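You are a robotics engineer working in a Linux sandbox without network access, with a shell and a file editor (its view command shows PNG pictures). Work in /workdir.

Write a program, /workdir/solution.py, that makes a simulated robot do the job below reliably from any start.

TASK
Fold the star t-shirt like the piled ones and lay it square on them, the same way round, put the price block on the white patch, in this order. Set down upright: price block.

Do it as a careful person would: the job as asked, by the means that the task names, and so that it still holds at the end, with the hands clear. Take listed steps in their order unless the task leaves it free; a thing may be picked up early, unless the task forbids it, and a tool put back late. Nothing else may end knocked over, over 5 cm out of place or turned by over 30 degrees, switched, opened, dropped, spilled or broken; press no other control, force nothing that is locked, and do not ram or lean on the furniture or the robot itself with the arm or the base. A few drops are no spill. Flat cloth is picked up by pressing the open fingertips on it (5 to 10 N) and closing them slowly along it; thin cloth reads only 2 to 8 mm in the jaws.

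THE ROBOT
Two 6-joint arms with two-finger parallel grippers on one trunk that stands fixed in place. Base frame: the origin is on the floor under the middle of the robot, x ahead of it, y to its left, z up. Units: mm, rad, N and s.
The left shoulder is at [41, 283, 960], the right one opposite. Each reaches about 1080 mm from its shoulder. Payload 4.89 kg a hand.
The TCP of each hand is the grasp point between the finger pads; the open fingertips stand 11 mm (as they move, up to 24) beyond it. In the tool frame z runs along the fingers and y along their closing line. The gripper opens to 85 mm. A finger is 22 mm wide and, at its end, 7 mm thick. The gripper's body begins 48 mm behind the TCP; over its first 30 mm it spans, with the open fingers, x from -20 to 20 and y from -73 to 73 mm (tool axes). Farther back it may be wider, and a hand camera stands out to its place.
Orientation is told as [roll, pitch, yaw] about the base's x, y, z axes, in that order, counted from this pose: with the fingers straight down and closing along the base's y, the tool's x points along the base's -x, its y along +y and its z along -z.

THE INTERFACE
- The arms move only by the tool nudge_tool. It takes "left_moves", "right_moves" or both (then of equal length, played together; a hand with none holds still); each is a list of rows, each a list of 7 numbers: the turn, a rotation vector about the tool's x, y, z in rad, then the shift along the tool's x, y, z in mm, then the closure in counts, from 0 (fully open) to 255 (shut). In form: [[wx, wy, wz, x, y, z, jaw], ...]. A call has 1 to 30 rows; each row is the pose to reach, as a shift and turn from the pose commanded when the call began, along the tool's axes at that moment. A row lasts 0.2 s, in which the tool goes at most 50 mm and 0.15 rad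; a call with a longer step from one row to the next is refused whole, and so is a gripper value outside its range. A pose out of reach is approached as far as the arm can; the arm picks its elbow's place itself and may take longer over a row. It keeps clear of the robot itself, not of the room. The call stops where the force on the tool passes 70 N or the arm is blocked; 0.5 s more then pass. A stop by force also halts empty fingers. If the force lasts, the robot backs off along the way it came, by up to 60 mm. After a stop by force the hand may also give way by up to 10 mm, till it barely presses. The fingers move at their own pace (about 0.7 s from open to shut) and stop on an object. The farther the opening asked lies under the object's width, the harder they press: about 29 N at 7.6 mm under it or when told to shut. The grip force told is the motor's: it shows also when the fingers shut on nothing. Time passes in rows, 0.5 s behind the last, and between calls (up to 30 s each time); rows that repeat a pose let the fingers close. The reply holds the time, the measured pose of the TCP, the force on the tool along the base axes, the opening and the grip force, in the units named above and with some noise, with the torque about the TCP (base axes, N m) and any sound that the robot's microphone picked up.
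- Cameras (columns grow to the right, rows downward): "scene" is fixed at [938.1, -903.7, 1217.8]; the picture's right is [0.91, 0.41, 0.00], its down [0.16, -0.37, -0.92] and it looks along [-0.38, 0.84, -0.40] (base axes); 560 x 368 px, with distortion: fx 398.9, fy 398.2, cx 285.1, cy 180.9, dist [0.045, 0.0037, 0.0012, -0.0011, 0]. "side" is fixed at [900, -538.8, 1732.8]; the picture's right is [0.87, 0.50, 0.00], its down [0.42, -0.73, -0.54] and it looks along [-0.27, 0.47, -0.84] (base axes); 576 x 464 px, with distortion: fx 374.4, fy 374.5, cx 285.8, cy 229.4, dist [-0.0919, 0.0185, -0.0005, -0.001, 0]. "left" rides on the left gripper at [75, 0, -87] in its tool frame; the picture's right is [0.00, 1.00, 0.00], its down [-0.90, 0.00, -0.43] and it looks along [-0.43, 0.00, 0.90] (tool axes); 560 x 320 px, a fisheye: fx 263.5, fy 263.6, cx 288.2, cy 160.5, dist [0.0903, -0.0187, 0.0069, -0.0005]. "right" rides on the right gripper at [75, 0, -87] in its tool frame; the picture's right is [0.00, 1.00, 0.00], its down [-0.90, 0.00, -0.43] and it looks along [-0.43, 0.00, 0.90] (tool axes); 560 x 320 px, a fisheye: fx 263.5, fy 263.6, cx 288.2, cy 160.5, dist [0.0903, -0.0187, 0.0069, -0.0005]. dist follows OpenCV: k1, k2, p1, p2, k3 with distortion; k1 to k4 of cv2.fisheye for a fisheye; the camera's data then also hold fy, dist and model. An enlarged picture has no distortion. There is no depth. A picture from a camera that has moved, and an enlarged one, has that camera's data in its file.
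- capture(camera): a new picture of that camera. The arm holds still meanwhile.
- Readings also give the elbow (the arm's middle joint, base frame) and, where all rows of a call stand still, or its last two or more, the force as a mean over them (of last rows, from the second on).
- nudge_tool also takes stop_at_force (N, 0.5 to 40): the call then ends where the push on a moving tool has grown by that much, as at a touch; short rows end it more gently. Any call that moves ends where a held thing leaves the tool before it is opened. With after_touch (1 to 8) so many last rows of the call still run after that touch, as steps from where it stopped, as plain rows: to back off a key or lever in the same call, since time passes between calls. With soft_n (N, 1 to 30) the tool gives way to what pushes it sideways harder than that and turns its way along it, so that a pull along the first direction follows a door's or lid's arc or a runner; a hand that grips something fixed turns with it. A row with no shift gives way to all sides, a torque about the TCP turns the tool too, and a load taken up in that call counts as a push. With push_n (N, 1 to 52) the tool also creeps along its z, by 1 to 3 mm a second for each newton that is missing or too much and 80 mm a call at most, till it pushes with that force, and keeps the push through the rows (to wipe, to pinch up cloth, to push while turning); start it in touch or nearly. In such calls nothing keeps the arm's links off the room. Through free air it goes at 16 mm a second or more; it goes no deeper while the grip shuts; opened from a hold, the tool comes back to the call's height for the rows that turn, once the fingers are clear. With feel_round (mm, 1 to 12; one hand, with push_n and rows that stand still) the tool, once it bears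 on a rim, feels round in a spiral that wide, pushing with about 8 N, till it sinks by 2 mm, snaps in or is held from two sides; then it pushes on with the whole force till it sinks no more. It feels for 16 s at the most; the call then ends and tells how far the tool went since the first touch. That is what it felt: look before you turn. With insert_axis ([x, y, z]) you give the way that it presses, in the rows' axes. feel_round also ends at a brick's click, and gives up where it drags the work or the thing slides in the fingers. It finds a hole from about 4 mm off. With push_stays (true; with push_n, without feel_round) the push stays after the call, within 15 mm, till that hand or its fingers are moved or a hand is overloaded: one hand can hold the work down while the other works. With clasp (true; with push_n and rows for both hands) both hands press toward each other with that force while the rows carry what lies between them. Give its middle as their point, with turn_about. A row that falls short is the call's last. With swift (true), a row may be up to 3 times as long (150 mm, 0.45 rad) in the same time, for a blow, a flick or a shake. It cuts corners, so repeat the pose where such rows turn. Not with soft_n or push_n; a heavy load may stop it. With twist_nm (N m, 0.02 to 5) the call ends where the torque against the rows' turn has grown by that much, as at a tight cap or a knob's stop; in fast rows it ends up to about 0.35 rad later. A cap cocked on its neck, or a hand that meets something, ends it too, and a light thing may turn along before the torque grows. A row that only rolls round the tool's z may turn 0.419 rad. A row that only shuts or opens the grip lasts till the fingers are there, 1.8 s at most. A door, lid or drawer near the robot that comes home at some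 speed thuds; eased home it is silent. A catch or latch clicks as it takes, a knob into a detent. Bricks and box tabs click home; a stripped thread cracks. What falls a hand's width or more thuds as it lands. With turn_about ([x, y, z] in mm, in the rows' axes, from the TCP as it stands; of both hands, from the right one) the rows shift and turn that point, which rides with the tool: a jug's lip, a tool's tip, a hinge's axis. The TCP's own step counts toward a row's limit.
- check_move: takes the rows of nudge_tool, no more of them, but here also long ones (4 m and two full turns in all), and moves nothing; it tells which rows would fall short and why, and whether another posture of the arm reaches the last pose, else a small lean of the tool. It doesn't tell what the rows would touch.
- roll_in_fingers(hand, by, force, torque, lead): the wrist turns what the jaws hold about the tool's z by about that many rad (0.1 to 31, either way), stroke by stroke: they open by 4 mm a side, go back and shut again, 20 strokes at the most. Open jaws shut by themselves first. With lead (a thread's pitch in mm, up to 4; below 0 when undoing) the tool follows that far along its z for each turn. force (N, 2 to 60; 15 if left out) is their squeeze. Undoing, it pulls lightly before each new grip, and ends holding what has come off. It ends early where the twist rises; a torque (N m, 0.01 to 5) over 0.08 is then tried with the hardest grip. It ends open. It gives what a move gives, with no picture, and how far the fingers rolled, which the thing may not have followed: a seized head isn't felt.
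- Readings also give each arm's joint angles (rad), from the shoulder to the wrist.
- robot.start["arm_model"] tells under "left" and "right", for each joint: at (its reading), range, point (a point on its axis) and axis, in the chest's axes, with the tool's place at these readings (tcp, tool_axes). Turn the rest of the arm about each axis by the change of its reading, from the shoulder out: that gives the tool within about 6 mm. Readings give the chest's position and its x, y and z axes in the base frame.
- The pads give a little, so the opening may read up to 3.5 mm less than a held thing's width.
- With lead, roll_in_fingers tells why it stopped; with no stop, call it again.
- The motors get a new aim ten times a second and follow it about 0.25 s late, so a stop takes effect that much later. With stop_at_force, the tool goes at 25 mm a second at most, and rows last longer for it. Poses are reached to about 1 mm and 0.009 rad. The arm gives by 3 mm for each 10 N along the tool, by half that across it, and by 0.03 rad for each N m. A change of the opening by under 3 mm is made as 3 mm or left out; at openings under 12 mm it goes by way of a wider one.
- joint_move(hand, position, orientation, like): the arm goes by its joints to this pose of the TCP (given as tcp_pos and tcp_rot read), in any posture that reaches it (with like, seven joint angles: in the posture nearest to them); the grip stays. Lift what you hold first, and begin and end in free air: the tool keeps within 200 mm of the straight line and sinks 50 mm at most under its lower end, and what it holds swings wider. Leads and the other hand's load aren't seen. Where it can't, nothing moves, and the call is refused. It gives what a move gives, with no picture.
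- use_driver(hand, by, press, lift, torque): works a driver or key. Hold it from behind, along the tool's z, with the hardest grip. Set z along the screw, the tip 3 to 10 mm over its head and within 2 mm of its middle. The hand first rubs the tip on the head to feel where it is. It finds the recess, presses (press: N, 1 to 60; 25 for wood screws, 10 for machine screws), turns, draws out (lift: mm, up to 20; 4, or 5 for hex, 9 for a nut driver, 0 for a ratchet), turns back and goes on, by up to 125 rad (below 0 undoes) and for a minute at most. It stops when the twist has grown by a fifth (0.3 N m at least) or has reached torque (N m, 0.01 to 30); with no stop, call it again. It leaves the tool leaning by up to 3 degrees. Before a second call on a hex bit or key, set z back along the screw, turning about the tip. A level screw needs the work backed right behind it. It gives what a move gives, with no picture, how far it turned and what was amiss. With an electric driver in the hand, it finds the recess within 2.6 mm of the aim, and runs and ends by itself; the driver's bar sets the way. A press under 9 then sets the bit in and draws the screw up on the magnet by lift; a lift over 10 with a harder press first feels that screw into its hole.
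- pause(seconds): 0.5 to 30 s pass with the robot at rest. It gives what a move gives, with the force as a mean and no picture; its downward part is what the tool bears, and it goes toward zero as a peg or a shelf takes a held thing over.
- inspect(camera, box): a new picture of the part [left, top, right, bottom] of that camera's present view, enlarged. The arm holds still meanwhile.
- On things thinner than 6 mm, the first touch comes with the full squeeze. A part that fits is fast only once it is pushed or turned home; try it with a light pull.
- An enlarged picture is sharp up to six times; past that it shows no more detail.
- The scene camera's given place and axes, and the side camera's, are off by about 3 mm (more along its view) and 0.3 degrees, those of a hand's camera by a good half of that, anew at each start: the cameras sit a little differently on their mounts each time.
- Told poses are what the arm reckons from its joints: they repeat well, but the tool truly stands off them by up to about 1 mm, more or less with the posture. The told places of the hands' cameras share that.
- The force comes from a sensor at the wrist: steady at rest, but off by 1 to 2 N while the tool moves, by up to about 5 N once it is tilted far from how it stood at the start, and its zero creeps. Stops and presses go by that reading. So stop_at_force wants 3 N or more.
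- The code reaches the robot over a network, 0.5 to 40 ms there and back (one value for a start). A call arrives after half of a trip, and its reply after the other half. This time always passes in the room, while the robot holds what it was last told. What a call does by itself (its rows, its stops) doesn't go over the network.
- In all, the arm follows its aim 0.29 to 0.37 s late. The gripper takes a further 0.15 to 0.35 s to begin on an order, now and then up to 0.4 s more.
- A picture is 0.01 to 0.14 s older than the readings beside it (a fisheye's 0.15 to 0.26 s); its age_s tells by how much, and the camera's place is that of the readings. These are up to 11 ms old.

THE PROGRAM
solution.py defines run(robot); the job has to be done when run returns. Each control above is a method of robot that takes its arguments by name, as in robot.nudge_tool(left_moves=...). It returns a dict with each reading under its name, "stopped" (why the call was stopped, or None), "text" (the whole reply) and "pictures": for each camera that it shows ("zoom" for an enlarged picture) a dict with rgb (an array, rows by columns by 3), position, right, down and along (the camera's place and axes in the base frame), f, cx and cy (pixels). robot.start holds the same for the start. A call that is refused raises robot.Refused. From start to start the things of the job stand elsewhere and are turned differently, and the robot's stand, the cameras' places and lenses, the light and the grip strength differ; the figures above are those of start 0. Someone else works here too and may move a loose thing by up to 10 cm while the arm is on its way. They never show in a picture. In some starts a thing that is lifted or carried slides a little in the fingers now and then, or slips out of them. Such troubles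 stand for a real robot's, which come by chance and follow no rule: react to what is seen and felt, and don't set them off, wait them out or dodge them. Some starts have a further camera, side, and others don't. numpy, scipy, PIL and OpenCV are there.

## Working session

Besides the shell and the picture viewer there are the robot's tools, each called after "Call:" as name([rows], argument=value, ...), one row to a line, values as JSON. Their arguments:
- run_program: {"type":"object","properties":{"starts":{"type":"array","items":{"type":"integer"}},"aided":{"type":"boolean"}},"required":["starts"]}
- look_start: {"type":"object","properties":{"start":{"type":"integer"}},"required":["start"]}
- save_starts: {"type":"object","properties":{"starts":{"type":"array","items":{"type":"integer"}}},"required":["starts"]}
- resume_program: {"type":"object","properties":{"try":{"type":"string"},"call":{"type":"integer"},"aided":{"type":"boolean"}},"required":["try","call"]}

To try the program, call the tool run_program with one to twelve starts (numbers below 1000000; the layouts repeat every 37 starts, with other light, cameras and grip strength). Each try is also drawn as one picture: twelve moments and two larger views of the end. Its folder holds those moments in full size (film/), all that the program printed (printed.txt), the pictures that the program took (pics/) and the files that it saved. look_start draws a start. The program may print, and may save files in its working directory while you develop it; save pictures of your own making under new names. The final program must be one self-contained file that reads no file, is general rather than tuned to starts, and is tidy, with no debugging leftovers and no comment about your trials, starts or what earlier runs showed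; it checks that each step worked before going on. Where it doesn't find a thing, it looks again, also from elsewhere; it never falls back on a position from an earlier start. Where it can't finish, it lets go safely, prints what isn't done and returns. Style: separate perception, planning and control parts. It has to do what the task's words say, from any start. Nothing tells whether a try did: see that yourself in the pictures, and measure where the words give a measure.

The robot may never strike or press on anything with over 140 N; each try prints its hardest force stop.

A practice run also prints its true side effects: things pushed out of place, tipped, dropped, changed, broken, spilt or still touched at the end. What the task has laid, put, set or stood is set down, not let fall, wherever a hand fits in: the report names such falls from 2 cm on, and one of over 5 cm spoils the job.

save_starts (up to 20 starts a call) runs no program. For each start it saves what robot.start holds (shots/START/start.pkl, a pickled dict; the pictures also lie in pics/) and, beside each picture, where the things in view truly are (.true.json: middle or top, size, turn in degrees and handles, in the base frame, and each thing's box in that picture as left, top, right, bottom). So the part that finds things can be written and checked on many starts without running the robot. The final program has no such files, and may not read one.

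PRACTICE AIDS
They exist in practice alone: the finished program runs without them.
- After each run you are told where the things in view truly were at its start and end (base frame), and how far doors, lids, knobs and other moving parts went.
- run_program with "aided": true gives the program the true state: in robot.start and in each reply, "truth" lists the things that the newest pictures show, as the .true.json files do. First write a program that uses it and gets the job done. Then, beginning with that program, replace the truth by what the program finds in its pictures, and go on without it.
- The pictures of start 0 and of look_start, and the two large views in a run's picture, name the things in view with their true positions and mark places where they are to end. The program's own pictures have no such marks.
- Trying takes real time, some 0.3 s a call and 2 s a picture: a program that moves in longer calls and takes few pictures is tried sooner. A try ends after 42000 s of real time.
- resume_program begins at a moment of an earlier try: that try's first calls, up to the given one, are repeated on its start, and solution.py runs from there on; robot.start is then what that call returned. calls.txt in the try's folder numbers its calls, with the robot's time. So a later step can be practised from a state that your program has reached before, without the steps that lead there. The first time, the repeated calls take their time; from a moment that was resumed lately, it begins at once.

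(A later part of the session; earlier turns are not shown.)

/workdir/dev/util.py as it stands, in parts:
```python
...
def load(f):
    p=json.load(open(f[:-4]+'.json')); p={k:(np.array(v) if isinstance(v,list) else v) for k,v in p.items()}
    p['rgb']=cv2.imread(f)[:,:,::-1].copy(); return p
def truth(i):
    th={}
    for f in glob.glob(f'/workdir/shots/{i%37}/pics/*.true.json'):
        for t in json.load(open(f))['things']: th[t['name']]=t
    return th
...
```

View /workdir/tmp/s.jpg

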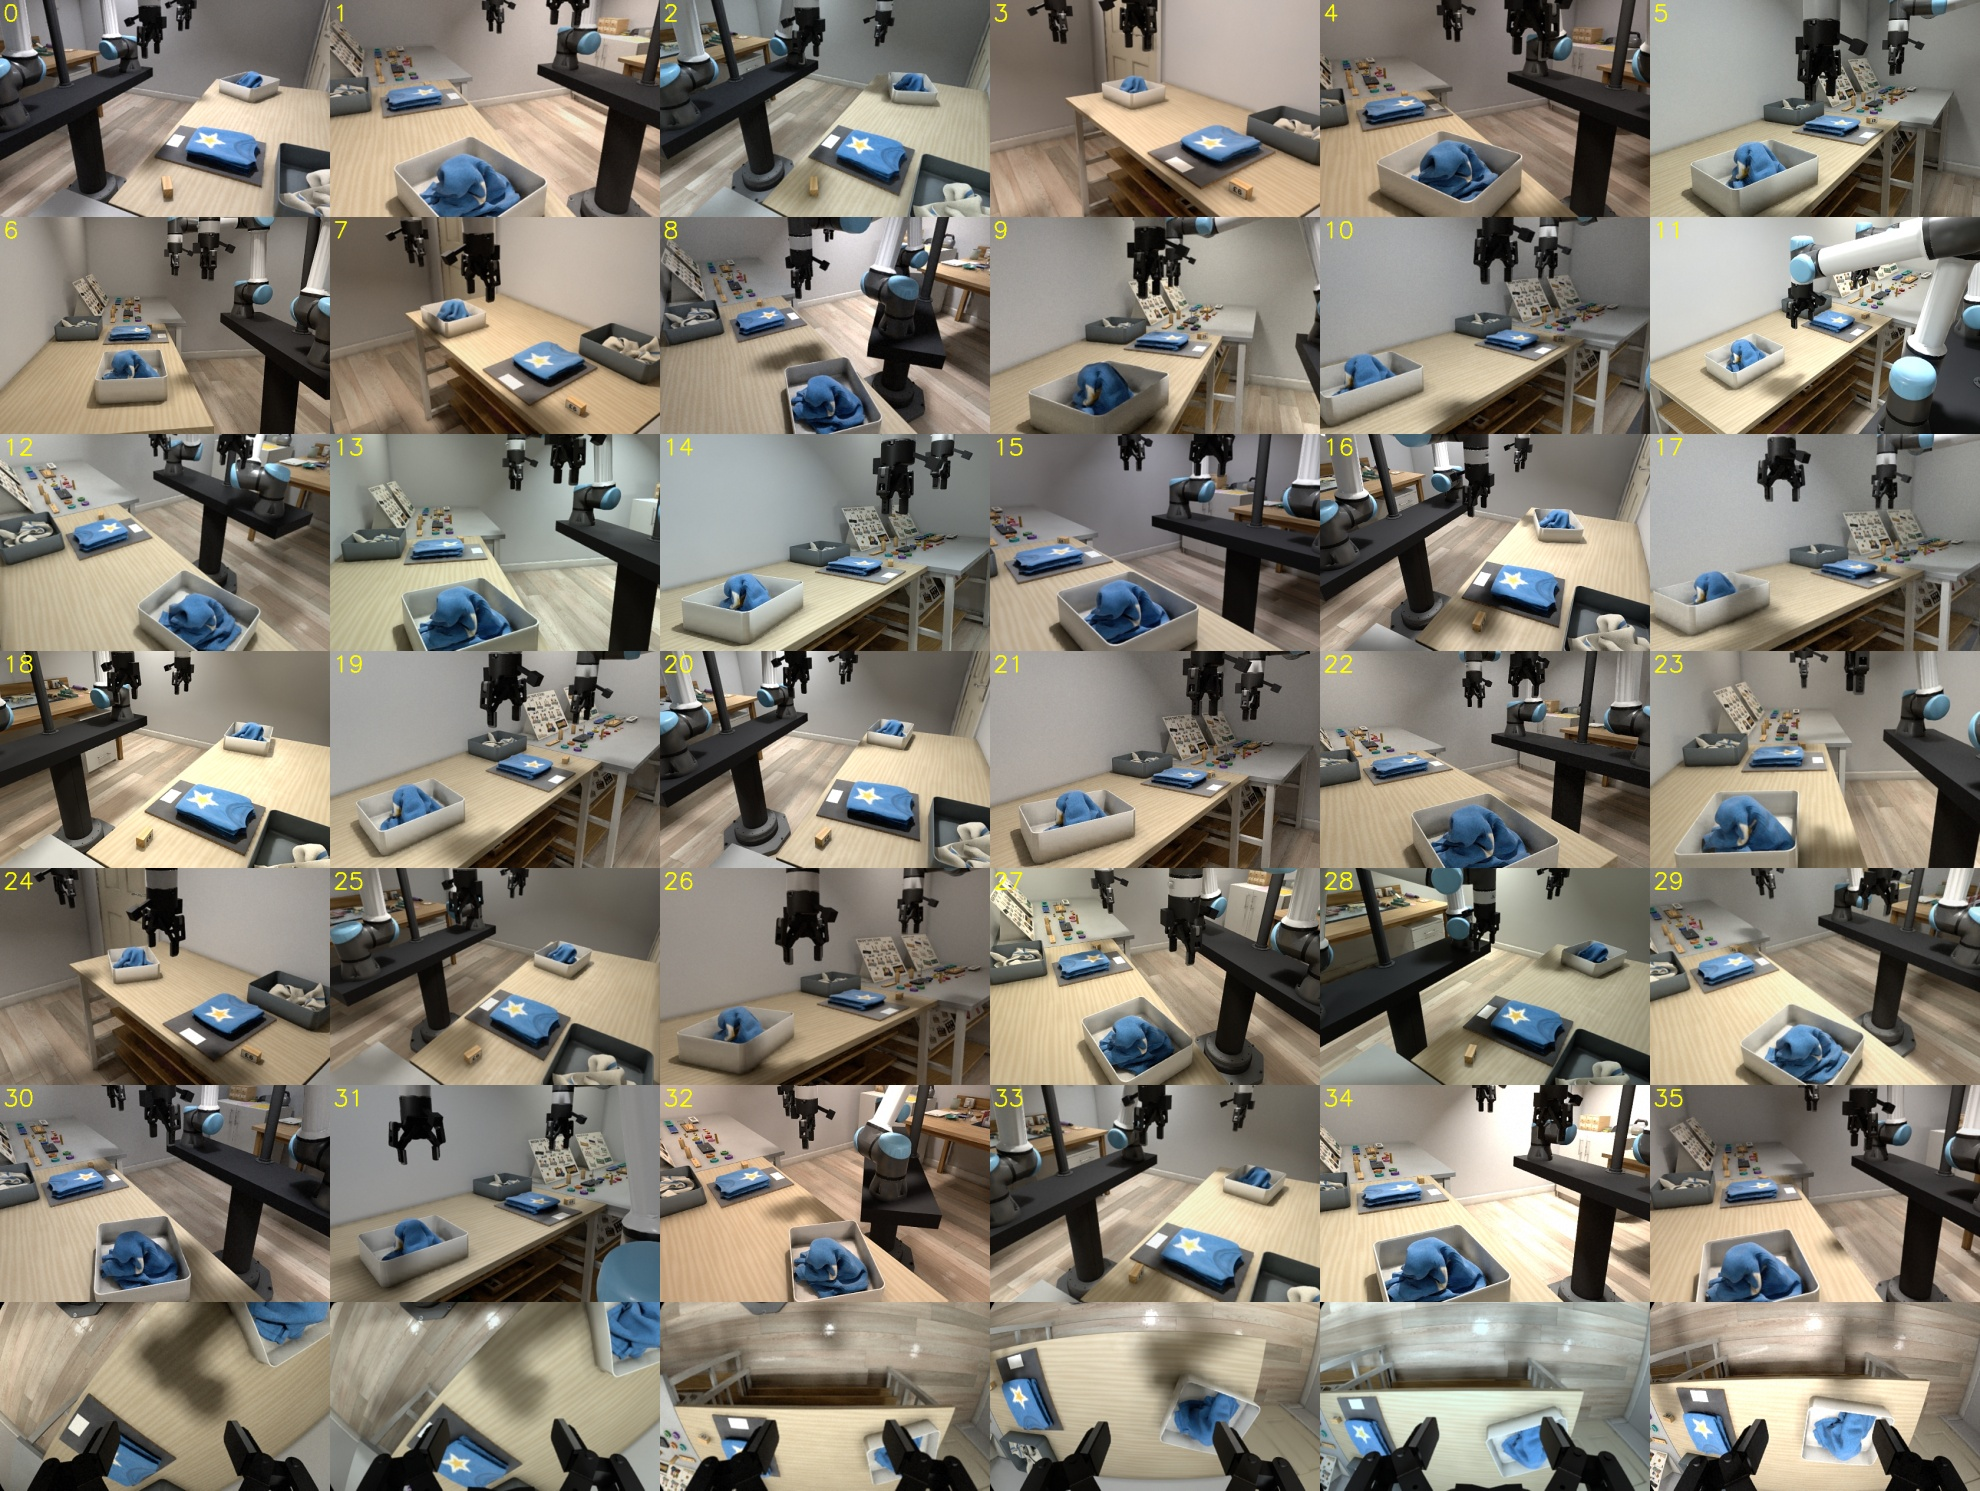

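```bash
cd /workdir/dev; cat > p1_geom.py <<'E'
import cv2
import numpy as np
from scipy import ndimage, optimize
from scipy.spatial.transform import Rotation

HANDS = ("left", "right")
OTHER = {"left": "right", "right": "left"}
UP = np.array([0.0, 0.0, 1.0])
FINGERS_DOWN = np.diag([-1.0, 1.0, -1.0])


class Trouble(Exception):
    """A step did not work out."""


# --------------------------------------------------------------------------
# Geometry
# --------------------------------------------------------------------------

def unit(v):
    v = np.asarray(v, float)
    return v / (np.linalg.norm(v) + 1e-12)


def dist(a, b):
    return float(np.linalg.norm(np.asarray(a, float) - np.asarray(b, float)))


def turn(vector):
    """Rotation matrix of a rotation vector."""
    return cv2.Rodrigues(np.asarray(vector, float))[0]


def rotvec(matrix):
    return Rotation.from_matrix(matrix).as_rotvec()


def wrap(angle, period=2 * np.pi):
    return (angle + period / 2) % period - period / 2


def bearing(v):
    return float(np.arctan2(v[1], v[0]))


def heading(angle):
    return np.array([np.cos(angle), np.sin(angle), 0.0])


def at_height(p, z):
    return np.array([p[0], p[1], z], float)


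def tool_frame(direction, tilt, spin=0.0):
    """Fingers leaning by tilt towards the bearing direction, spun about their own axis.

    Without spin the jaws close level, across that bearing."""
    return turn(UP * direction) @ turn([0, -tilt, 0]) @ FINGERS_DOWN @ turn(UP * spin)


class Frame:
    """A level frame: u runs along its bearing, v to the left of that."""

    def __init__(self, origin, angle):
        self.origin, self.angle = at_height(origin, 0.0), float(angle)
        self.u, self.v = heading(angle), heading(angle + np.pi / 2)

    def point(self, u, v, z=0.0):
        return self.origin + u * self.u + v * self.v + z * UP

    def local(self, p):
        d = np.asarray(p, float)[..., :2] - self.origin[:2]
        return np.stack([d @ self.u[:2], d @ self.v[:2]], -1)


class Kinematics:
    """One arm's joints, to tell beforehand whether a pose can be reached."""

    JOINTS = [0, 1, 3, 4, 5, 6]

    def __init__(self, model, chest):
        self.rest = np.array(model["at"])[self.JOINTS]
        self.limits = np.array(model["range"])[self.JOINTS] + [0.08, -0.08]
        self.limits[2, 0] = 0.25
        self.points = np.array(model["point"])[self.JOINTS] + chest
        self.axes = np.array([unit(a) for a in model["axis"]])[self.JOINTS]
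        self.tcp = np.array(model["tcp"]) + chest
        self.tool = Rotation.from_matrix(np.array(model["tool_axes"]).T).as_matrix()
        self.base = self.points[0]

    def forward(self, q):
        rot, shift, points, axes = np.eye(3), np.zeros(3), [], []
        for point, axis, angle in zip(self.points, self.axes, q - self.rest):
            points.append(rot @ point + shift)
            axes.append(rot @ axis)
            step = turn(axis * angle)
            shift = rot @ (point - step @ point) + shift
            rot = rot @ step
        return rot @ self.tcp + shift, rot @ self.tool, np.array(points), np.array(axes)

    def solve(self, p, rot):
        """Joint angles for a pose, or None."""
        q = self.rest.copy()
        for _ in range(40):
            now, now_rot, points, axes = self.forward(q)
            error = np.r_[(p - now) / 300, cv2.Rodrigues(rot @ now_rot.T)[0].ravel()]
            if np.abs(error).max() < 2e-3:
                return q
            jac = np.vstack([np.cross(axes, now - points).T / 300, axes.T])
            step = jac.T @ np.linalg.solve(jac @ jac.T + 1e-3 * np.eye(6), error)
            q = np.clip(q + step * min(1, 0.5 / np.abs(step).max()), *self.limits.T)
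        return None

    def outward(self, p):
        """Bearing from the arm's base to a point."""
        return bearing(np.asarray(p) - self.base)

    def radius(self, p):
        return dist(p[:2], self.base[:2])
E
cat > p2_cam.py <<'E'


def project(pic, points):
    """Pixels (column, row) of points of the base frame; far outside for points behind."""
    d = np.asarray(points, float) - pic["position"]
    x, y, z = d @ pic["right"], d @ pic["down"], d @ pic["along"]
    k = pic.get("dist")
    if pic.get("model") == "fisheye":
        r = np.hypot(x, y) + 1e-9
        t = np.minimum(np.arctan2(r, z), 1.5)
        scale = t * (1 + t**2 * (k[0] + t**2 * (k[1] + t**2 * (k[2] + t**2 * k[3])))) / r
        x, y = x * scale, y * scale
    else:
        x, y = x / np.maximum(z, 1e-3), y / np.maximum(z, 1e-3)
        if k is not None:
            r2 = np.minimum(x * x + y * y, 1.5)
            scale = 1 + r2 * (k[0] + r2 * (k[1] + r2 * k[4]))
            x, y = (x * scale + 2 * k[2] * x * y + k[3] * (r2 + 2 * x * x),
                    y * scale + 2 * k[3] * x * y + k[2] * (r2 + 2 * y * y))
    pixels = np.stack([pic["cx"] + pic["f"] * x, pic["cy"] + pic.get("fy", pic["f"]) * y], -1)
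    return np.clip(pixels, -1e4, 1e4)


def rays(pic, pixels):
    """Unit directions in the base frame through pixels."""
    pixels = np.asarray(pixels, float).reshape(-1, 1, 2)
    lens = np.array([[pic["f"], 0, pic["cx"]], [0, pic.get("fy", pic["f"]), pic["cy"]], [0, 0, 1]])
    if pic.get("model") == "fisheye":
        flat = cv2.fisheye.undistortPoints(pixels, lens, np.asarray(pic["dist"], float))
    else:
        flat = cv2.undistortPoints(pixels, lens, np.asarray(pic.get("dist", np.zeros(5)), float))
    d = flat[:, 0, :1] * pic["right"] + flat[:, 0, 1:] * pic["down"] + pic["along"]
    return d / np.linalg.norm(d, axis=1, keepdims=True)


def on_level(pic, pixels, z):
    """Where the rays through pixels meet the height z."""
    d = rays(pic, pixels)
    return pic["position"] + d * ((z - pic["position"][2]) / np.minimum(d[:, 2], -1e-6))[:, None]
E
cat > p4_rig.py <<'E'


# --------------------------------------------------------------------------
# Control
# --------------------------------------------------------------------------

JAW_WIDTH = 85.0
CAMERA_IN_TOOL = np.array([75.0, 0.0, -87.0])
CAMERA_SLANT = 0.445
PAD_HALF_WIDTH = 11.0


def tip_reach(gap):
    """How far the fingertips stand beyond the TCP at an opening."""
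    return 11.0 + 13.0 * (1 - (gap / JAW_WIDTH) ** 1.7)


class Rig:
    """The two arms and the cameras. A waypoint is (place, orientation, opening); None keeps it."""

    def __init__(self, robot):
        self.robot, self.state = robot, robot.start
        chest = np.array(robot.start["chest position"], float)
        self.arm = {h: Kinematics(ARM_MODEL(robot)[h], chest) for h in HANDS}
        self.aim = {h: self.measured(h) for h in HANDS}
        self.opening = {h: self.gap(h) if self.gap(h) > 12 else 0.0 for h in HANDS}

    def measured(self, hand):
        rot = Rotation.from_euler("xyz", self.state[hand + "_tcp_rot"]).as_matrix()
        return np.array(self.state[hand + "_tcp_pos"], float), rot @ FINGERS_DOWN

    def place(self, hand):
        return self.aim[hand][0].copy()

    def gap(self, hand):
        return self.state[hand + "_finger_gap"]

    def force(self, hand):
        return np.array(self.state[hand + "_wrist_force"], float)

    def holds(self, hand):
        return self.opening[hand] < 12 and self.gap(hand) > 0.8

    def reaches(self, hand, p, rot):
        return self.arm[hand].solve(np.asarray(p, float), rot) is not None

    def _note(self, reply):
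        if "left_tcp_pos" in reply:
            self.state = reply
        return reply

    def _rows(self, hand, path):
        origin, axes = self.aim[hand]
        return [[*map(float, rotvec(axes.T @ rot)), *map(float, axes.T @ (p - origin)),
                 int(np.clip(round(255 * (1 - gap / JAW_WIDTH)), 0, 255))] for p, rot, gap in path]

    def play(self, paths, **options):
        """Runs one pose a row for each hand. Returns whether a stop ended it."""
        feeling = "stop_at_force" in options or "push_n" in options
        for first in range(0, len(next(iter(paths.values()))), 30):
            parts = {h: path[first:first + 30] for h, path in paths.items()}
            moves = {h + "_moves": self._rows(h, part) for h, part in parts.items()}
            stopped = self._note(self.robot.nudge_tool(**moves, **options))["stopped"]
            TRACE(self, parts, options)
            short = False
            for hand, part in parts.items():
                p, rot, self.opening[hand] = part[-1]
                off = dist(self.measured(hand)[0], p) > 12
                self.aim[hand] = self.measured(hand) if stopped or feeling or off else (p, rot)
                short |= off
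            if stopped and "stop_at_force" in options:
                return True
            if stopped or (short and not feeling):
                raise Trouble(f"a move ended early: {stopped or 'the pose is out of reach'}")
        return False

    def route(self, goals, speed=240.0, rest=0):
        """Rows through the waypoints of one or both hands, which pass them together."""
        now = {h: (*self.aim[h], self.opening[h]) for h in goals}
        paths = {h: [] for h in goals}
        for k in range(max(map(len, goals.values()))):
            ahead = {}
            for hand, way in goals.items():
                goal = (*way[min(k, len(way) - 1)], None, None)
                ahead[hand] = tuple(old if new is None else new for old, new in zip(now[hand], goal))
            spins = {h: rotvec(now[h][1].T @ ahead[h][1]) for h in goals}
            count = int(np.ceil(max(max(dist(now[h][0], ahead[h][0]) / (0.2 * speed),
                                        np.linalg.norm(spins[h]) / 0.145, 1) for h in goals)))
            for hand in goals:
                (p, rot, gap), (q, _, new_gap) = now[hand], ahead[hand]
                for s in np.arange(1, count + 1) / count:
                    paths[hand].append((p + s * (np.asarray(q, float) - p), rot @ turn(s * spins[hand]),
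                                        gap + s * (new_gap - gap)))
                now[hand] = paths[hand][-1]
        return {h: path + path[-1:] * rest for h, path in paths.items()}

    def move(self, goals, speed=240.0, rest=0, **options):
        return self.play(self.route(goals, speed, rest), **options)

    def capture(self, camera):
        return self._note(self.robot.capture(camera=camera))["pictures"][camera]

    def enlarge(self, camera, view, points, margin=10):
        """An enlarged picture of the part of a camera's view that holds these points."""
        pixels = project(view, points)
        size = np.array(view["rgb"].shape[1::-1])
        low = np.clip(pixels.min(0) - margin, 0, size - 30)
        high = np.clip(pixels.max(0) + margin, low + 30, size)
        reply = self.robot.inspect(camera=camera, box=[int(x) for x in (*low, *high)])
        return self._note(reply)["pictures"]["zoom"]
E
cat > d_dev.py <<'E'


import time, pickle, os, traceback
_log=open('log.txt','w',buffering=1); _T0=time.time(); _N=[0]
def print(*a): _log.write(' '.join(str(np.round(x,1).tolist() if isinstance(x,np.ndarray) else round(x,2) if isinstance(x,float) else x) for x in a)+'\n')
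def ARM_MODEL(robot):
    if 'arm_model' in robot.start: return robot.start['arm_model']
    return pickle.load(open('/workdir/shots/0/start.pkl','rb'))['arm_model']
def TRACE(rig,parts,opt):
    s=rig.state
    print(f"   t={s['t']} r={time.time()-_T0:.0f} n={len(next(iter(parts.values())))}",*[f"{h[0]}:{np.round(s[h+'_tcp_pos']).astype(int).tolist()} F{s[h+'_wrist_force']} gap {s[h+'_finger_gap']}/{s[h+'_gripper_force']}" for h in parts],(s['stopped'] or '')[:120])
def SAVE(tag,**kw):
    os.makedirs('d',exist_ok=True); _N[0]+=1
    def pack(x):
        if isinstance(x,dict): return {k:(cv2.imencode('.png',v)[1].tobytes() if k=='rgb' else pack(v)) for k,v in x.items()}
        if isinstance(x,(list,tuple)): return [pack(v) for v in x]
        if isinstance(x,Frame): return {'origin':x.origin,'angle':x.angle}
        return x
    pickle.dump(pack(kw),open(f'd/{_N[0]:02d}_{tag}.pkl','wb'))
def TEE(rig,cams=('scene','side','left','right')):
    for c in cams:
        rig.capture(c)
        for t in rig.state.get('truth') or []:
            if 'star' in t['name']:
                print('   truth',np.array(t['own_corners']).astype(int).tolist(),t['neck'],t['lies_open']); return t
def START():
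    return int(os.getcwd().split('start')[-1].split('_')[0])
def TRUE0():
    import json,glob
    th={}
    for f in glob.glob(f'/workdir/shots/{START()%37}/pics/*.true.json'):
        for t in json.load(open(f))['things']: th[t['name']]=t
    return th
E
cat > a1.py <<'E'


Z=740.0
def pose_for(rig,h,p,tilt=0.0,direction=None,spin=0.0,gap=None,top=1.45):
    p=np.array(p,float); d=rig.arm[h].outward(p) if direction is None else direction
    for t in np.arange(tilt,top,0.1):
        R=tool_frame(d,t,spin)
        if rig.reaches(h,p,R): return (p,R,gap)
    raise Trouble(f'unreachable {h} {p.round()}')
def look_pose(rig,h,target,rng,elev=1.45,direction=None):
    """camera looks at target from range rng, elev above level"""
    d=rig.arm[h].outward(target) if direction is None else direction
    for e in np.arange(elev,0.3,-0.08) if elev>0.3 else [elev]:
        R=tool_frame(d,np.pi/2-e-CAMERA_SLANT)
        cam=target-rng*(heading(d)*np.cos(e)-UP*np.sin(e))
        p=cam-R@CAMERA_IN_TOOL
        if rig.reaches(h,p,R): return (p,R,JAW_WIDTH)
    raise Trouble('no view')
def top_view(rig,h,T,u,v,tag,half=(240,260),others={}):
    c=T.point(u+40,v,Z)
    rig.move({h:[look_pose(rig,h,c,430,direction=T.angle)],**others})
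    pic=rig.capture(h); t=[x for x in rig.state['truth'] if 'star' in x['name']]
    z=rig.enlarge(h,pic,[T.point(u+a*half[0],v+b*half[1],Z) for a in(-1,1) for b in(-1,1)])
    t=t[0] if t else TEE(rig)
    print(tag,np.round(T.local(np.array(t['own_corners']+[t['neck']]))).tolist(),np.array(t['own_corners'])[:,2]-Z,t['lies_open'])
    SAVE(tag,pics=[pic,z],truth=t,T=T); return t
def pinch(rig,spots,gap0=40,z=Z+2,via=None,push=7):
    """spots: hand -> (point, R)"""
    def tcp(p,R,gap,lift=0): return at_height(p,z+lift)-R[:,2]*tip_reach(gap)+UP*PAD_HALF_WIDTH*abs(R[2,0])*0.8
    rig.move({h:[(tcp(p,R,gap0,60),R,gap0),(tcp(p,R,gap0,12),),(tcp(p,R,gap0,0),)] for h,(p,R) in spots.items()})
    gaps=[gap0]*2+list(np.arange(gap0-7,13,-7))+[0]*4
    rig.play({h:[(rig.place(h)+tcp(p,R,g)-tcp(p,R,gap0),R,g) for g in gaps] for h,(p,R) in spots.items()},push_n=push)
    for h in spots:
        if not rig.holds(h): print('EMPTY',h)
def pinch_frame(rig,h,p,T,tilt=0.0,also=()):
    for t in np.arange(tilt,1.0,0.1):
        d=T.angle+np.clip(wrap(rig.arm[h].outward(p)-T.angle),-t*0.6,t*0.6)
        R=tool_frame(d,t)
        if all(rig.reaches(h,at_height(q,Z+z)-R[:,2]*22,R) for q in (p,*also) for z in(0,70)): return R
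    raise Trouble('no pinch frame')
def hang_spot(rig,T):
    p=T.point(110,300)
    while rig.arm['right'].radius(p)>950: p=p+10*unit(T.point(0,-150)-p)
    return p
def regrasp(rig,hold,spot,which,length):
    free=OTHER[hold]; top=rig.place(hold); low=at_height(spot,top[2]-length)
    d=rig.arm[free].outward(spot); pics=[]; ts=[]
    for a in VIEW[free]:
        rig.move({free:[look_pose(rig,free,low+UP*40,300,0.0,d+a)]})
        pics.append(rig.capture(free)); ts.append(TEE(rig,(free,'scene','side')))
    pics.append(rig.capture('scene'))
    t=ts[-1]; oc=np.array(t['own_corners']); i=which(oc); g=oc[i]+18*unit(top-oc[i]); print('target',i,dist(top,oc[i]))
    R=tool_frame(d,1.3)
    rig.move({free:[(g-R[:,2]*130,R,JAW_WIDTH)]}); pics.append(rig.capture(free)); t=TEE(rig,(free,'scene','side')); ts.append(t)
    SAVE('hang',pics=pics,truth=ts,top=top,free=free,target=i)
    oc=np.array(t['own_corners']); g=oc[i]+20*unit(top-oc[i])
    rig.move({free:[(g+R[:,2]*6,R),(g+R[:,2]*5,R,0)]},rest=4)
    if not rig.holds(free): raise Trouble('missed')
    return i
VIEW={'left':(-0.5,0.45),'right':(0.5,-0.45)}
def line(rig,T,u,v,z,w,tilt=0.3,gap=None):
    return {h:pose_for(rig,h,T.point(u,v+s*w/2,z),tilt,gap=gap) for h,s in(('left',1),('right',-1))}
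def way(*ls): return {h:[l[h] for l in ls] for h in HANDS}
def umax(rig,T,v,w,r=1035):
    u=420
    while any(rig.arm[h].radius(T.point(u,v+s*w/2))>r for h,s in(('left',1),('right',-1))): u-=5
    return u
def run(robot):
    try: work(Rig(robot))
    except Exception: print(traceback.format_exc()[-700:])
def setup(rig):
    th=TRUE0(); pa=th['white patch']; return th,Frame(pa['top'],np.radians(pa['yaw']+90))
def to_B(rig,th,T):
    tub=th['white tub']; c=np.array(tub['centre']); a=T.angle+wrap(np.radians(tub['yaw']+90)-T.angle,np.pi); U=Frame(c,a)
    heap=U.local(th['blue star t-shirt']['centre'])
    pics=[]
    rig.move({'left':[look_pose(rig,'left',at_height(c,Z+40),400,direction=T.angle)],'right':[look_pose(rig,'right',T.point(110,-90,Z),400,direction=None if rig.arm['right'].radius(T.point(110,-90))>900 else T.angle)]})
    for h,pts in(('left',[U.point(x,y,Z+80) for x in(-180,180) for y in(-200,200)]),('right',[T.point(x,y,Z) for x in(-80,330) for y in(-320,150)])):
        p=rig.capture(h); pics+=[p,rig.enlarge(h,p,pts)]
    SAVE('survey',pics=pics,T=T)
    g=U.point(0,-133,Z+72); U2=Frame(T.point(max(130,min(200,T.local(c)[0])),755),T.angle); g2=U2.point(0,-133,Z+72)
    R=pinch_frame(rig,'left',g,U,also=[]); tl=np.arccos(-R[2,2])+0.1; R=tool_frame(a,tl); R2=tool_frame(T.angle,tl)
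    spot=hang_spot(rig,T)
    rig.move({'left':[(g+UP*110,R,30),(g,R),(g-UP,R,0)],'right':[pose_for(rig,'right',[480,-250,1080],0.9,gap=85)]},rest=3)
    rig.move({'left':[(g+UP*2,),(g2+UP*2,R2),(g2,),(g2-UP,None,30),(g2,),(g2+UP*110,)]},speed=200)
    p=U2.point(*heap); R=pinch_frame(rig,'left',p,U2); R=tool_frame(T.angle,np.arccos(-R[2,2]))
    rig.move({'left':[(at_height(p,Z+165),R,52),(at_height(p,Z+58),),(at_height(p,Z+57),None,0)]},rest=4)
    hold='left'; held=None
    rig.move({hold:[pose_for(rig,hold,at_height(p,Z+350),0.5),pose_for(rig,hold,at_height(spot,Z+470),0.9)]})
    length=280
    for k in range(3):
        which=(lambda oc:5-held) if held in(2,3) else (lambda oc:int(oc[:,2].argmin()))
        i=regrasp(rig,hold,spot,which,length); free=OTHER[hold]
        if held in(2,3): break
        held=i; L=dist(rig.place(hold),rig.place(free))*0.8; u,v=T.local(spot)
        rig.move(way(line(rig,T,u,v,Z+430,L,1.0)))
        side=T.v*(1 if hold=='left' else -1)
        rig.move({hold:[(rig.place(hold)+UP,None,85)]},rest=2)
        rig.move({hold:[(rig.place(hold)-heading(rig.arm[hold].outward(spot))*220+side*40,)],free:[pose_for(rig,free,at_height(spot,Z+590),1.2)]})
        hold=free; length=450
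    W=400; V=310; um=umax(rig,T,V,W); print('umax',um)
    ua=min(um,265)
    rig.move(way(line(rig,T,30,V,Z+380,W-30,0.9),line(rig,T,-30,V,Z+330,W,0.9)),rest=1)
    TEE(rig); SAVE('spread',pics=[rig.capture(c) for c in('scene','left','right')])
    rig.move(way(line(rig,T,-45,V,Z+270,W,0.9),line(rig,T,40,V,Z+160,W,0.9),line(rig,T,ua-50,V,Z+85,W,0.8),line(rig,T,ua,V,Z+75,W,0.8)),speed=200)
    rig.move({h:[(rig.place(h)+UP,None,60),(rig.place(h),),(rig.place(h)+UP,),(rig.place(h)-rig.aim[h][1][:,2]*70+UP*40,)] for h in HANDS})
    t=top_view(rig,'left',T,120,V,'A',others={'right':[pose_for(rig,'right',T.point(-60,60,Z+220),0.3,gap=85)]})
    oc=np.array(t['own_corners'])[:2]; oc=oc[np.argsort(-T.local(oc)[:,1])]
    e=unit(oc[0]-oc[1]); n=np.cross(e,UP)
    sp={}
    for h,q,s in(('left',oc[0],-1),('right',oc[1],1)):
        q=q+s*e*24+n*14; sp[h]=(q,pinch_frame(rig,h,q,T))
    rig.move({h:[(at_height(q,Z+130),R,40)] for h,(q,R) in sp.items()})
    pinch(rig,sp)
    W=262; V=320; um=umax(rig,T,V,W); ub=min(um,400); print('umax',um)
    u0=T.local(oc.mean(0))[0]
    rig.move(way(line(rig,T,u0+60,V,Z+150,W,0.3),line(rig,T,ub-120,V,Z+460,W,0.8)),rest=2)
    TEE(rig); v=rig.capture('scene'); SAVE('hemhold',pics=[v,rig.enlarge('scene',v,[T.point(ub-120+a,V+b,Z+z) for a in(-100,100) for b in(-230,230) for z in(0,460)])])
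    first=line(rig,T,ub-120,V,Z+460,W,1.0); rig.move(way(first))
    def row(u,z): return {h:(T.point(u,V+s*W/2,Z+z),first[h][1],0) for h,s in(('left',1),('right',-1))}
    rig.play(way(row(ub-60,450),row(ub,430),row(ub,370),row(ub-20,300)),swift=True) if VAR['fling'] else rig.move(way(row(ub,420),row(ub-5,390),row(ub-60,320)))
    rig.move(way(line(rig,T,60,V,Z+110,W,0.4),line(rig,T,-25,V,Z+45,W,0.2)),speed=200)
    TEE(rig); v=rig.capture('scene'); SAVE('laid',pics=[v,rig.enlarge('scene',v,[T.point(a,V+b,Z) for a in(-60,420) for b in(-230,230)])])
    return V,W
def release(rig,hs,up=90):
    rig.move({h:[(rig.place(h)+UP*0.5,None,32),(rig.place(h),),(rig.place(h)+UP*0.5,),(rig.place(h)+UP*up,)] for h in hs})
def arc(rig,h,a,b,height,end=30,n=6,R=None):
    z0=rig.place(h)[2]
    return [(at_height(a+(b-a)*(1-np.cos(s*np.pi))/2,z0+(Z+end-z0)*s+height*np.sin(s*np.pi)),R) for s in np.arange(1,n+1)/n]
def park(rig,T,h):
    return [pose_for(rig,h,T.point(-60,40 if h=='right' else 560,Z+230),0.3,gap=85)]
def work(rig):
    th,T=setup(rig); global VAR
    k=START()//37
    VAR=dict(fling=k%2==1); print(VAR)
    V,W=to_B(rig,th,T)
    if k%4<2:
        rig.move(way(line(rig,T,-25,V,Z+30,W,0.2))); release(rig,HANDS)
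        t=top_view(rig,'left',T,170,V,'B',others={'right':park(rig,T,'right')})
        return
    for h,s in(('right',-1),('left',1)):
        a=rig.place(h); rig.move({h:arc(rig,h,a,a-T.v*s*85,30,36)}); release(rig,[h])
        if h=='right': rig.move({h:park(rig,T,h)})
    t=top_view(rig,'left',T,170,V,'B2')
E
cat > build.sh <<'E'
#!/bin/bash
cd /workdir/dev; cat "$@" > ../solution.py; python3 -m py_compile ../solution.py && echo built
E
chmod +x build.sh; ./build.sh p1_geom.py p2_cam.py p4_rig.py d_dev.py a1.py; python3 -c "
from util import *
print([i for i in range(37) if 'white tub' in truth(i)])"
```

```text
built
[2, 4, 5, 7, 8, 9, 11, 13, 16, 17, 23, 25, 26, 27, 28, 30, 31, 32, 33, 36]
```

```bash
cd /workdir; ls -la dev; wc -l dev/*.py; cat dev/build.sh; cat dev/p1_geom.py dev/p2_cam.py
```

```text
total 80
drwxr-xr-x 2 agent agent 4096 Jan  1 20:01 .
drwxr-xr-x 9 agent agent 4096 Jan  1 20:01 ..
-rw-r--r-- 1 agent agent 8871 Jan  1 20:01 a1.py
-rw-r--r-- 1 agent agent 5559 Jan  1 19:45 base0.py
-rwxr-xr-x 1 agent agent  107 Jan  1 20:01 build.sh
-rw-r--r-- 1 agent agent 1718 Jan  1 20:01 d_dev.py
-rw-r--r-- 1 agent agent 1129 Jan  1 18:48 e1.py
-rw-r--r-- 1 agent agent 1624 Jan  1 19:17 e2.py
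-rw-r--r-- 1 agent agent 1453 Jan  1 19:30 e3.py
-rw-r--r-- 1 agent agent 1302 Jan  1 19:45 e4.py
-rw-r--r-- 1 agent agent 1717 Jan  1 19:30 kin0.py
-rw-r--r-- 1 agent agent 3879 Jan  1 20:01 p1_geom.py
-rw-r--r-- 1 agent agent 1832 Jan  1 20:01 p2_cam.py
-rw-r--r-- 1 agent agent 4995 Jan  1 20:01 p4_rig.py
-rw-r--r-- 1 agent agent  859 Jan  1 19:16 sheet.py
-rw-r--r-- 1 agent agent 1276 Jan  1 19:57 util.py
  144 dev/a1.py
  104 dev/base0.py
   33 dev/d_dev.py
   22 dev/e1.py
   36 dev/e2.py
   30 dev/e3.py
   23 dev/e4.py
   33 dev/kin0.py
  119 dev/p1_geom.py
   39 dev/p2_cam.py
  110 dev/p4_rig.py
   20 dev/sheet.py
   25 dev/util.py
  738 total
#!/bin/bash
cd /workdir/dev; cat "$@" > ../solution.py; python3 -m py_compile ../solution.py && echo built
import cv2
import numpy as np
from scipy import ndimage, optimize
from scipy.spatial.transform import Rotation

HANDS = ("left", "right")
OTHER = {"left": "right", "right": "left"}
UP = np.array([0.0, 0.0, 1.0])
FINGERS_DOWN = np.diag([-1.0, 1.0, -1.0])


class Trouble(Exception):
    """A step did not work out."""


# --------------------------------------------------------------------------
# Geometry
# --------------------------------------------------------------------------

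def unit(v):
    v = np.asarray(v, float)
    return v / (np.linalg.norm(v) + 1e-12)


def dist(a, b):
    return float(np.linalg.norm(np.asarray(a, float) - np.asarray(b, float)))


def turn(vector):
    """Rotation matrix of a rotation vector."""
    return cv2.Rodrigues(np.asarray(vector, float))[0]


def rotvec(matrix):
    return Rotation.from_matrix(matrix).as_rotvec()


def wrap(angle, period=2 * np.pi):
    return (angle + period / 2) % period - period / 2


def bearing(v):
    return float(np.arctan2(v[1], v[0]))


def heading(angle):
    return np.array([np.cos(angle), np.sin(angle), 0.0])


def at_height(p, z):
    return np.array([p[0], p[1], z], float)


def tool_frame(direction, tilt, spin=0.0):
    """Fingers leaning by tilt towards the bearing direction, spun about their own axis.

    Without spin the jaws close level, across that bearing."""
    return turn(UP * direction) @ turn([0, -tilt, 0]) @ FINGERS_DOWN @ turn(UP * spin)


class Frame:
    """A level frame: u runs along its bearing, v to the left of that."""

    def __init__(self, origin, angle):
        self.origin, self.angle = at_height(origin, 0.0), float(angle)
        self.u, self.v = heading(angle), heading(angle + np.pi / 2)

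    def point(self, u, v, z=0.0):
        return self.origin + u * self.u + v * self.v + z * UP

    def local(self, p):
        d = np.asarray(p, float)[..., :2] - self.origin[:2]
        return np.stack([d @ self.u[:2], d @ self.v[:2]], -1)


class Kinematics:
    """One arm's joints, to tell beforehand whether a pose can be reached."""

    JOINTS = [0, 1, 3, 4, 5, 6]

    def __init__(self, model, chest):
        self.rest = np.array(model["at"])[self.JOINTS]
        self.limits = np.array(model["range"])[self.JOINTS] + [0.08, -0.08]
        self.limits[2, 0] = 0.25
        self.points = np.array(model["point"])[self.JOINTS] + chest
        self.axes = np.array([unit(a) for a in model["axis"]])[self.JOINTS]
        self.tcp = np.array(model["tcp"]) + chest
        self.tool = Rotation.from_matrix(np.array(model["tool_axes"]).T).as_matrix()
        self.base = self.points[0]

    def forward(self, q):
        rot, shift, points, axes = np.eye(3), np.zeros(3), [], []
        for point, axis, angle in zip(self.points, self.axes, q - self.rest):
            points.append(rot @ point + shift)
            axes.append(rot @ axis)
            step = turn(axis * angle)
            shift = rot @ (point - step @ point) + shift
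            rot = rot @ step
        return rot @ self.tcp + shift, rot @ self.tool, np.array(points), np.array(axes)

    def solve(self, p, rot):
        """Joint angles for a pose, or None."""
        q = self.rest.copy()
        for _ in range(40):
            now, now_rot, points, axes = self.forward(q)
            error = np.r_[(p - now) / 300, cv2.Rodrigues(rot @ now_rot.T)[0].ravel()]
            if np.abs(error).max() < 2e-3:
                return q
            jac = np.vstack([np.cross(axes, now - points).T / 300, axes.T])
            step = jac.T @ np.linalg.solve(jac @ jac.T + 1e-3 * np.eye(6), error)
            q = np.clip(q + step * min(1, 0.5 / np.abs(step).max()), *self.limits.T)
        return None

    def outward(self, p):
        """Bearing from the arm's base to a point."""
        return bearing(np.asarray(p) - self.base)

    def radius(self, p):
        return dist(p[:2], self.base[:2])


def project(pic, points):
    """Pixels (column, row) of points of the base frame; far outside for points behind."""
    d = np.asarray(points, float) - pic["position"]
    x, y, z = d @ pic["right"], d @ pic["down"], d @ pic["along"]
    k = pic.get("dist")
    if pic.get("model") == "fisheye":
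        r = np.hypot(x, y) + 1e-9
        t = np.minimum(np.arctan2(r, z), 1.5)
        scale = t * (1 + t**2 * (k[0] + t**2 * (k[1] + t**2 * (k[2] + t**2 * k[3])))) / r
        x, y = x * scale, y * scale
    else:
        x, y = x / np.maximum(z, 1e-3), y / np.maximum(z, 1e-3)
        if k is not None:
            r2 = np.minimum(x * x + y * y, 1.5)
            scale = 1 + r2 * (k[0] + r2 * (k[1] + r2 * k[4]))
            x, y = (x * scale + 2 * k[2] * x * y + k[3] * (r2 + 2 * x * x),
                    y * scale + 2 * k[3] * x * y + k[2] * (r2 + 2 * y * y))
    pixels = np.stack([pic["cx"] + pic["f"] * x, pic["cy"] + pic.get("fy", pic["f"]) * y], -1)
    return np.clip(pixels, -1e4, 1e4)


def rays(pic, pixels):
    """Unit directions in the base frame through pixels."""
    pixels = np.asarray(pixels, float).reshape(-1, 1, 2)
    lens = np.array([[pic["f"], 0, pic["cx"]], [0, pic.get("fy", pic["f"]), pic["cy"]], [0, 0, 1]])
    if pic.get("model") == "fisheye":
        flat = cv2.fisheye.undistortPoints(pixels, lens, np.asarray(pic["dist"], float))
    else:
        flat = cv2.undistortPoints(pixels, lens, np.asarray(pic.get("dist", np.zeros(5)), float))
    d = flat[:, 0, :1] * pic["right"] + flat[:, 0, 1:] * pic["down"] + pic["along"]
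    return d / np.linalg.norm(d, axis=1, keepdims=True)


def on_level(pic, pixels, z):
    """Where the rays through pixels meet the height z."""
    d = rays(pic, pixels)
    return pic["position"] + d * ((z - pic["position"][2]) / np.minimum(d[:, 2], -1e-6))[:, None]
```

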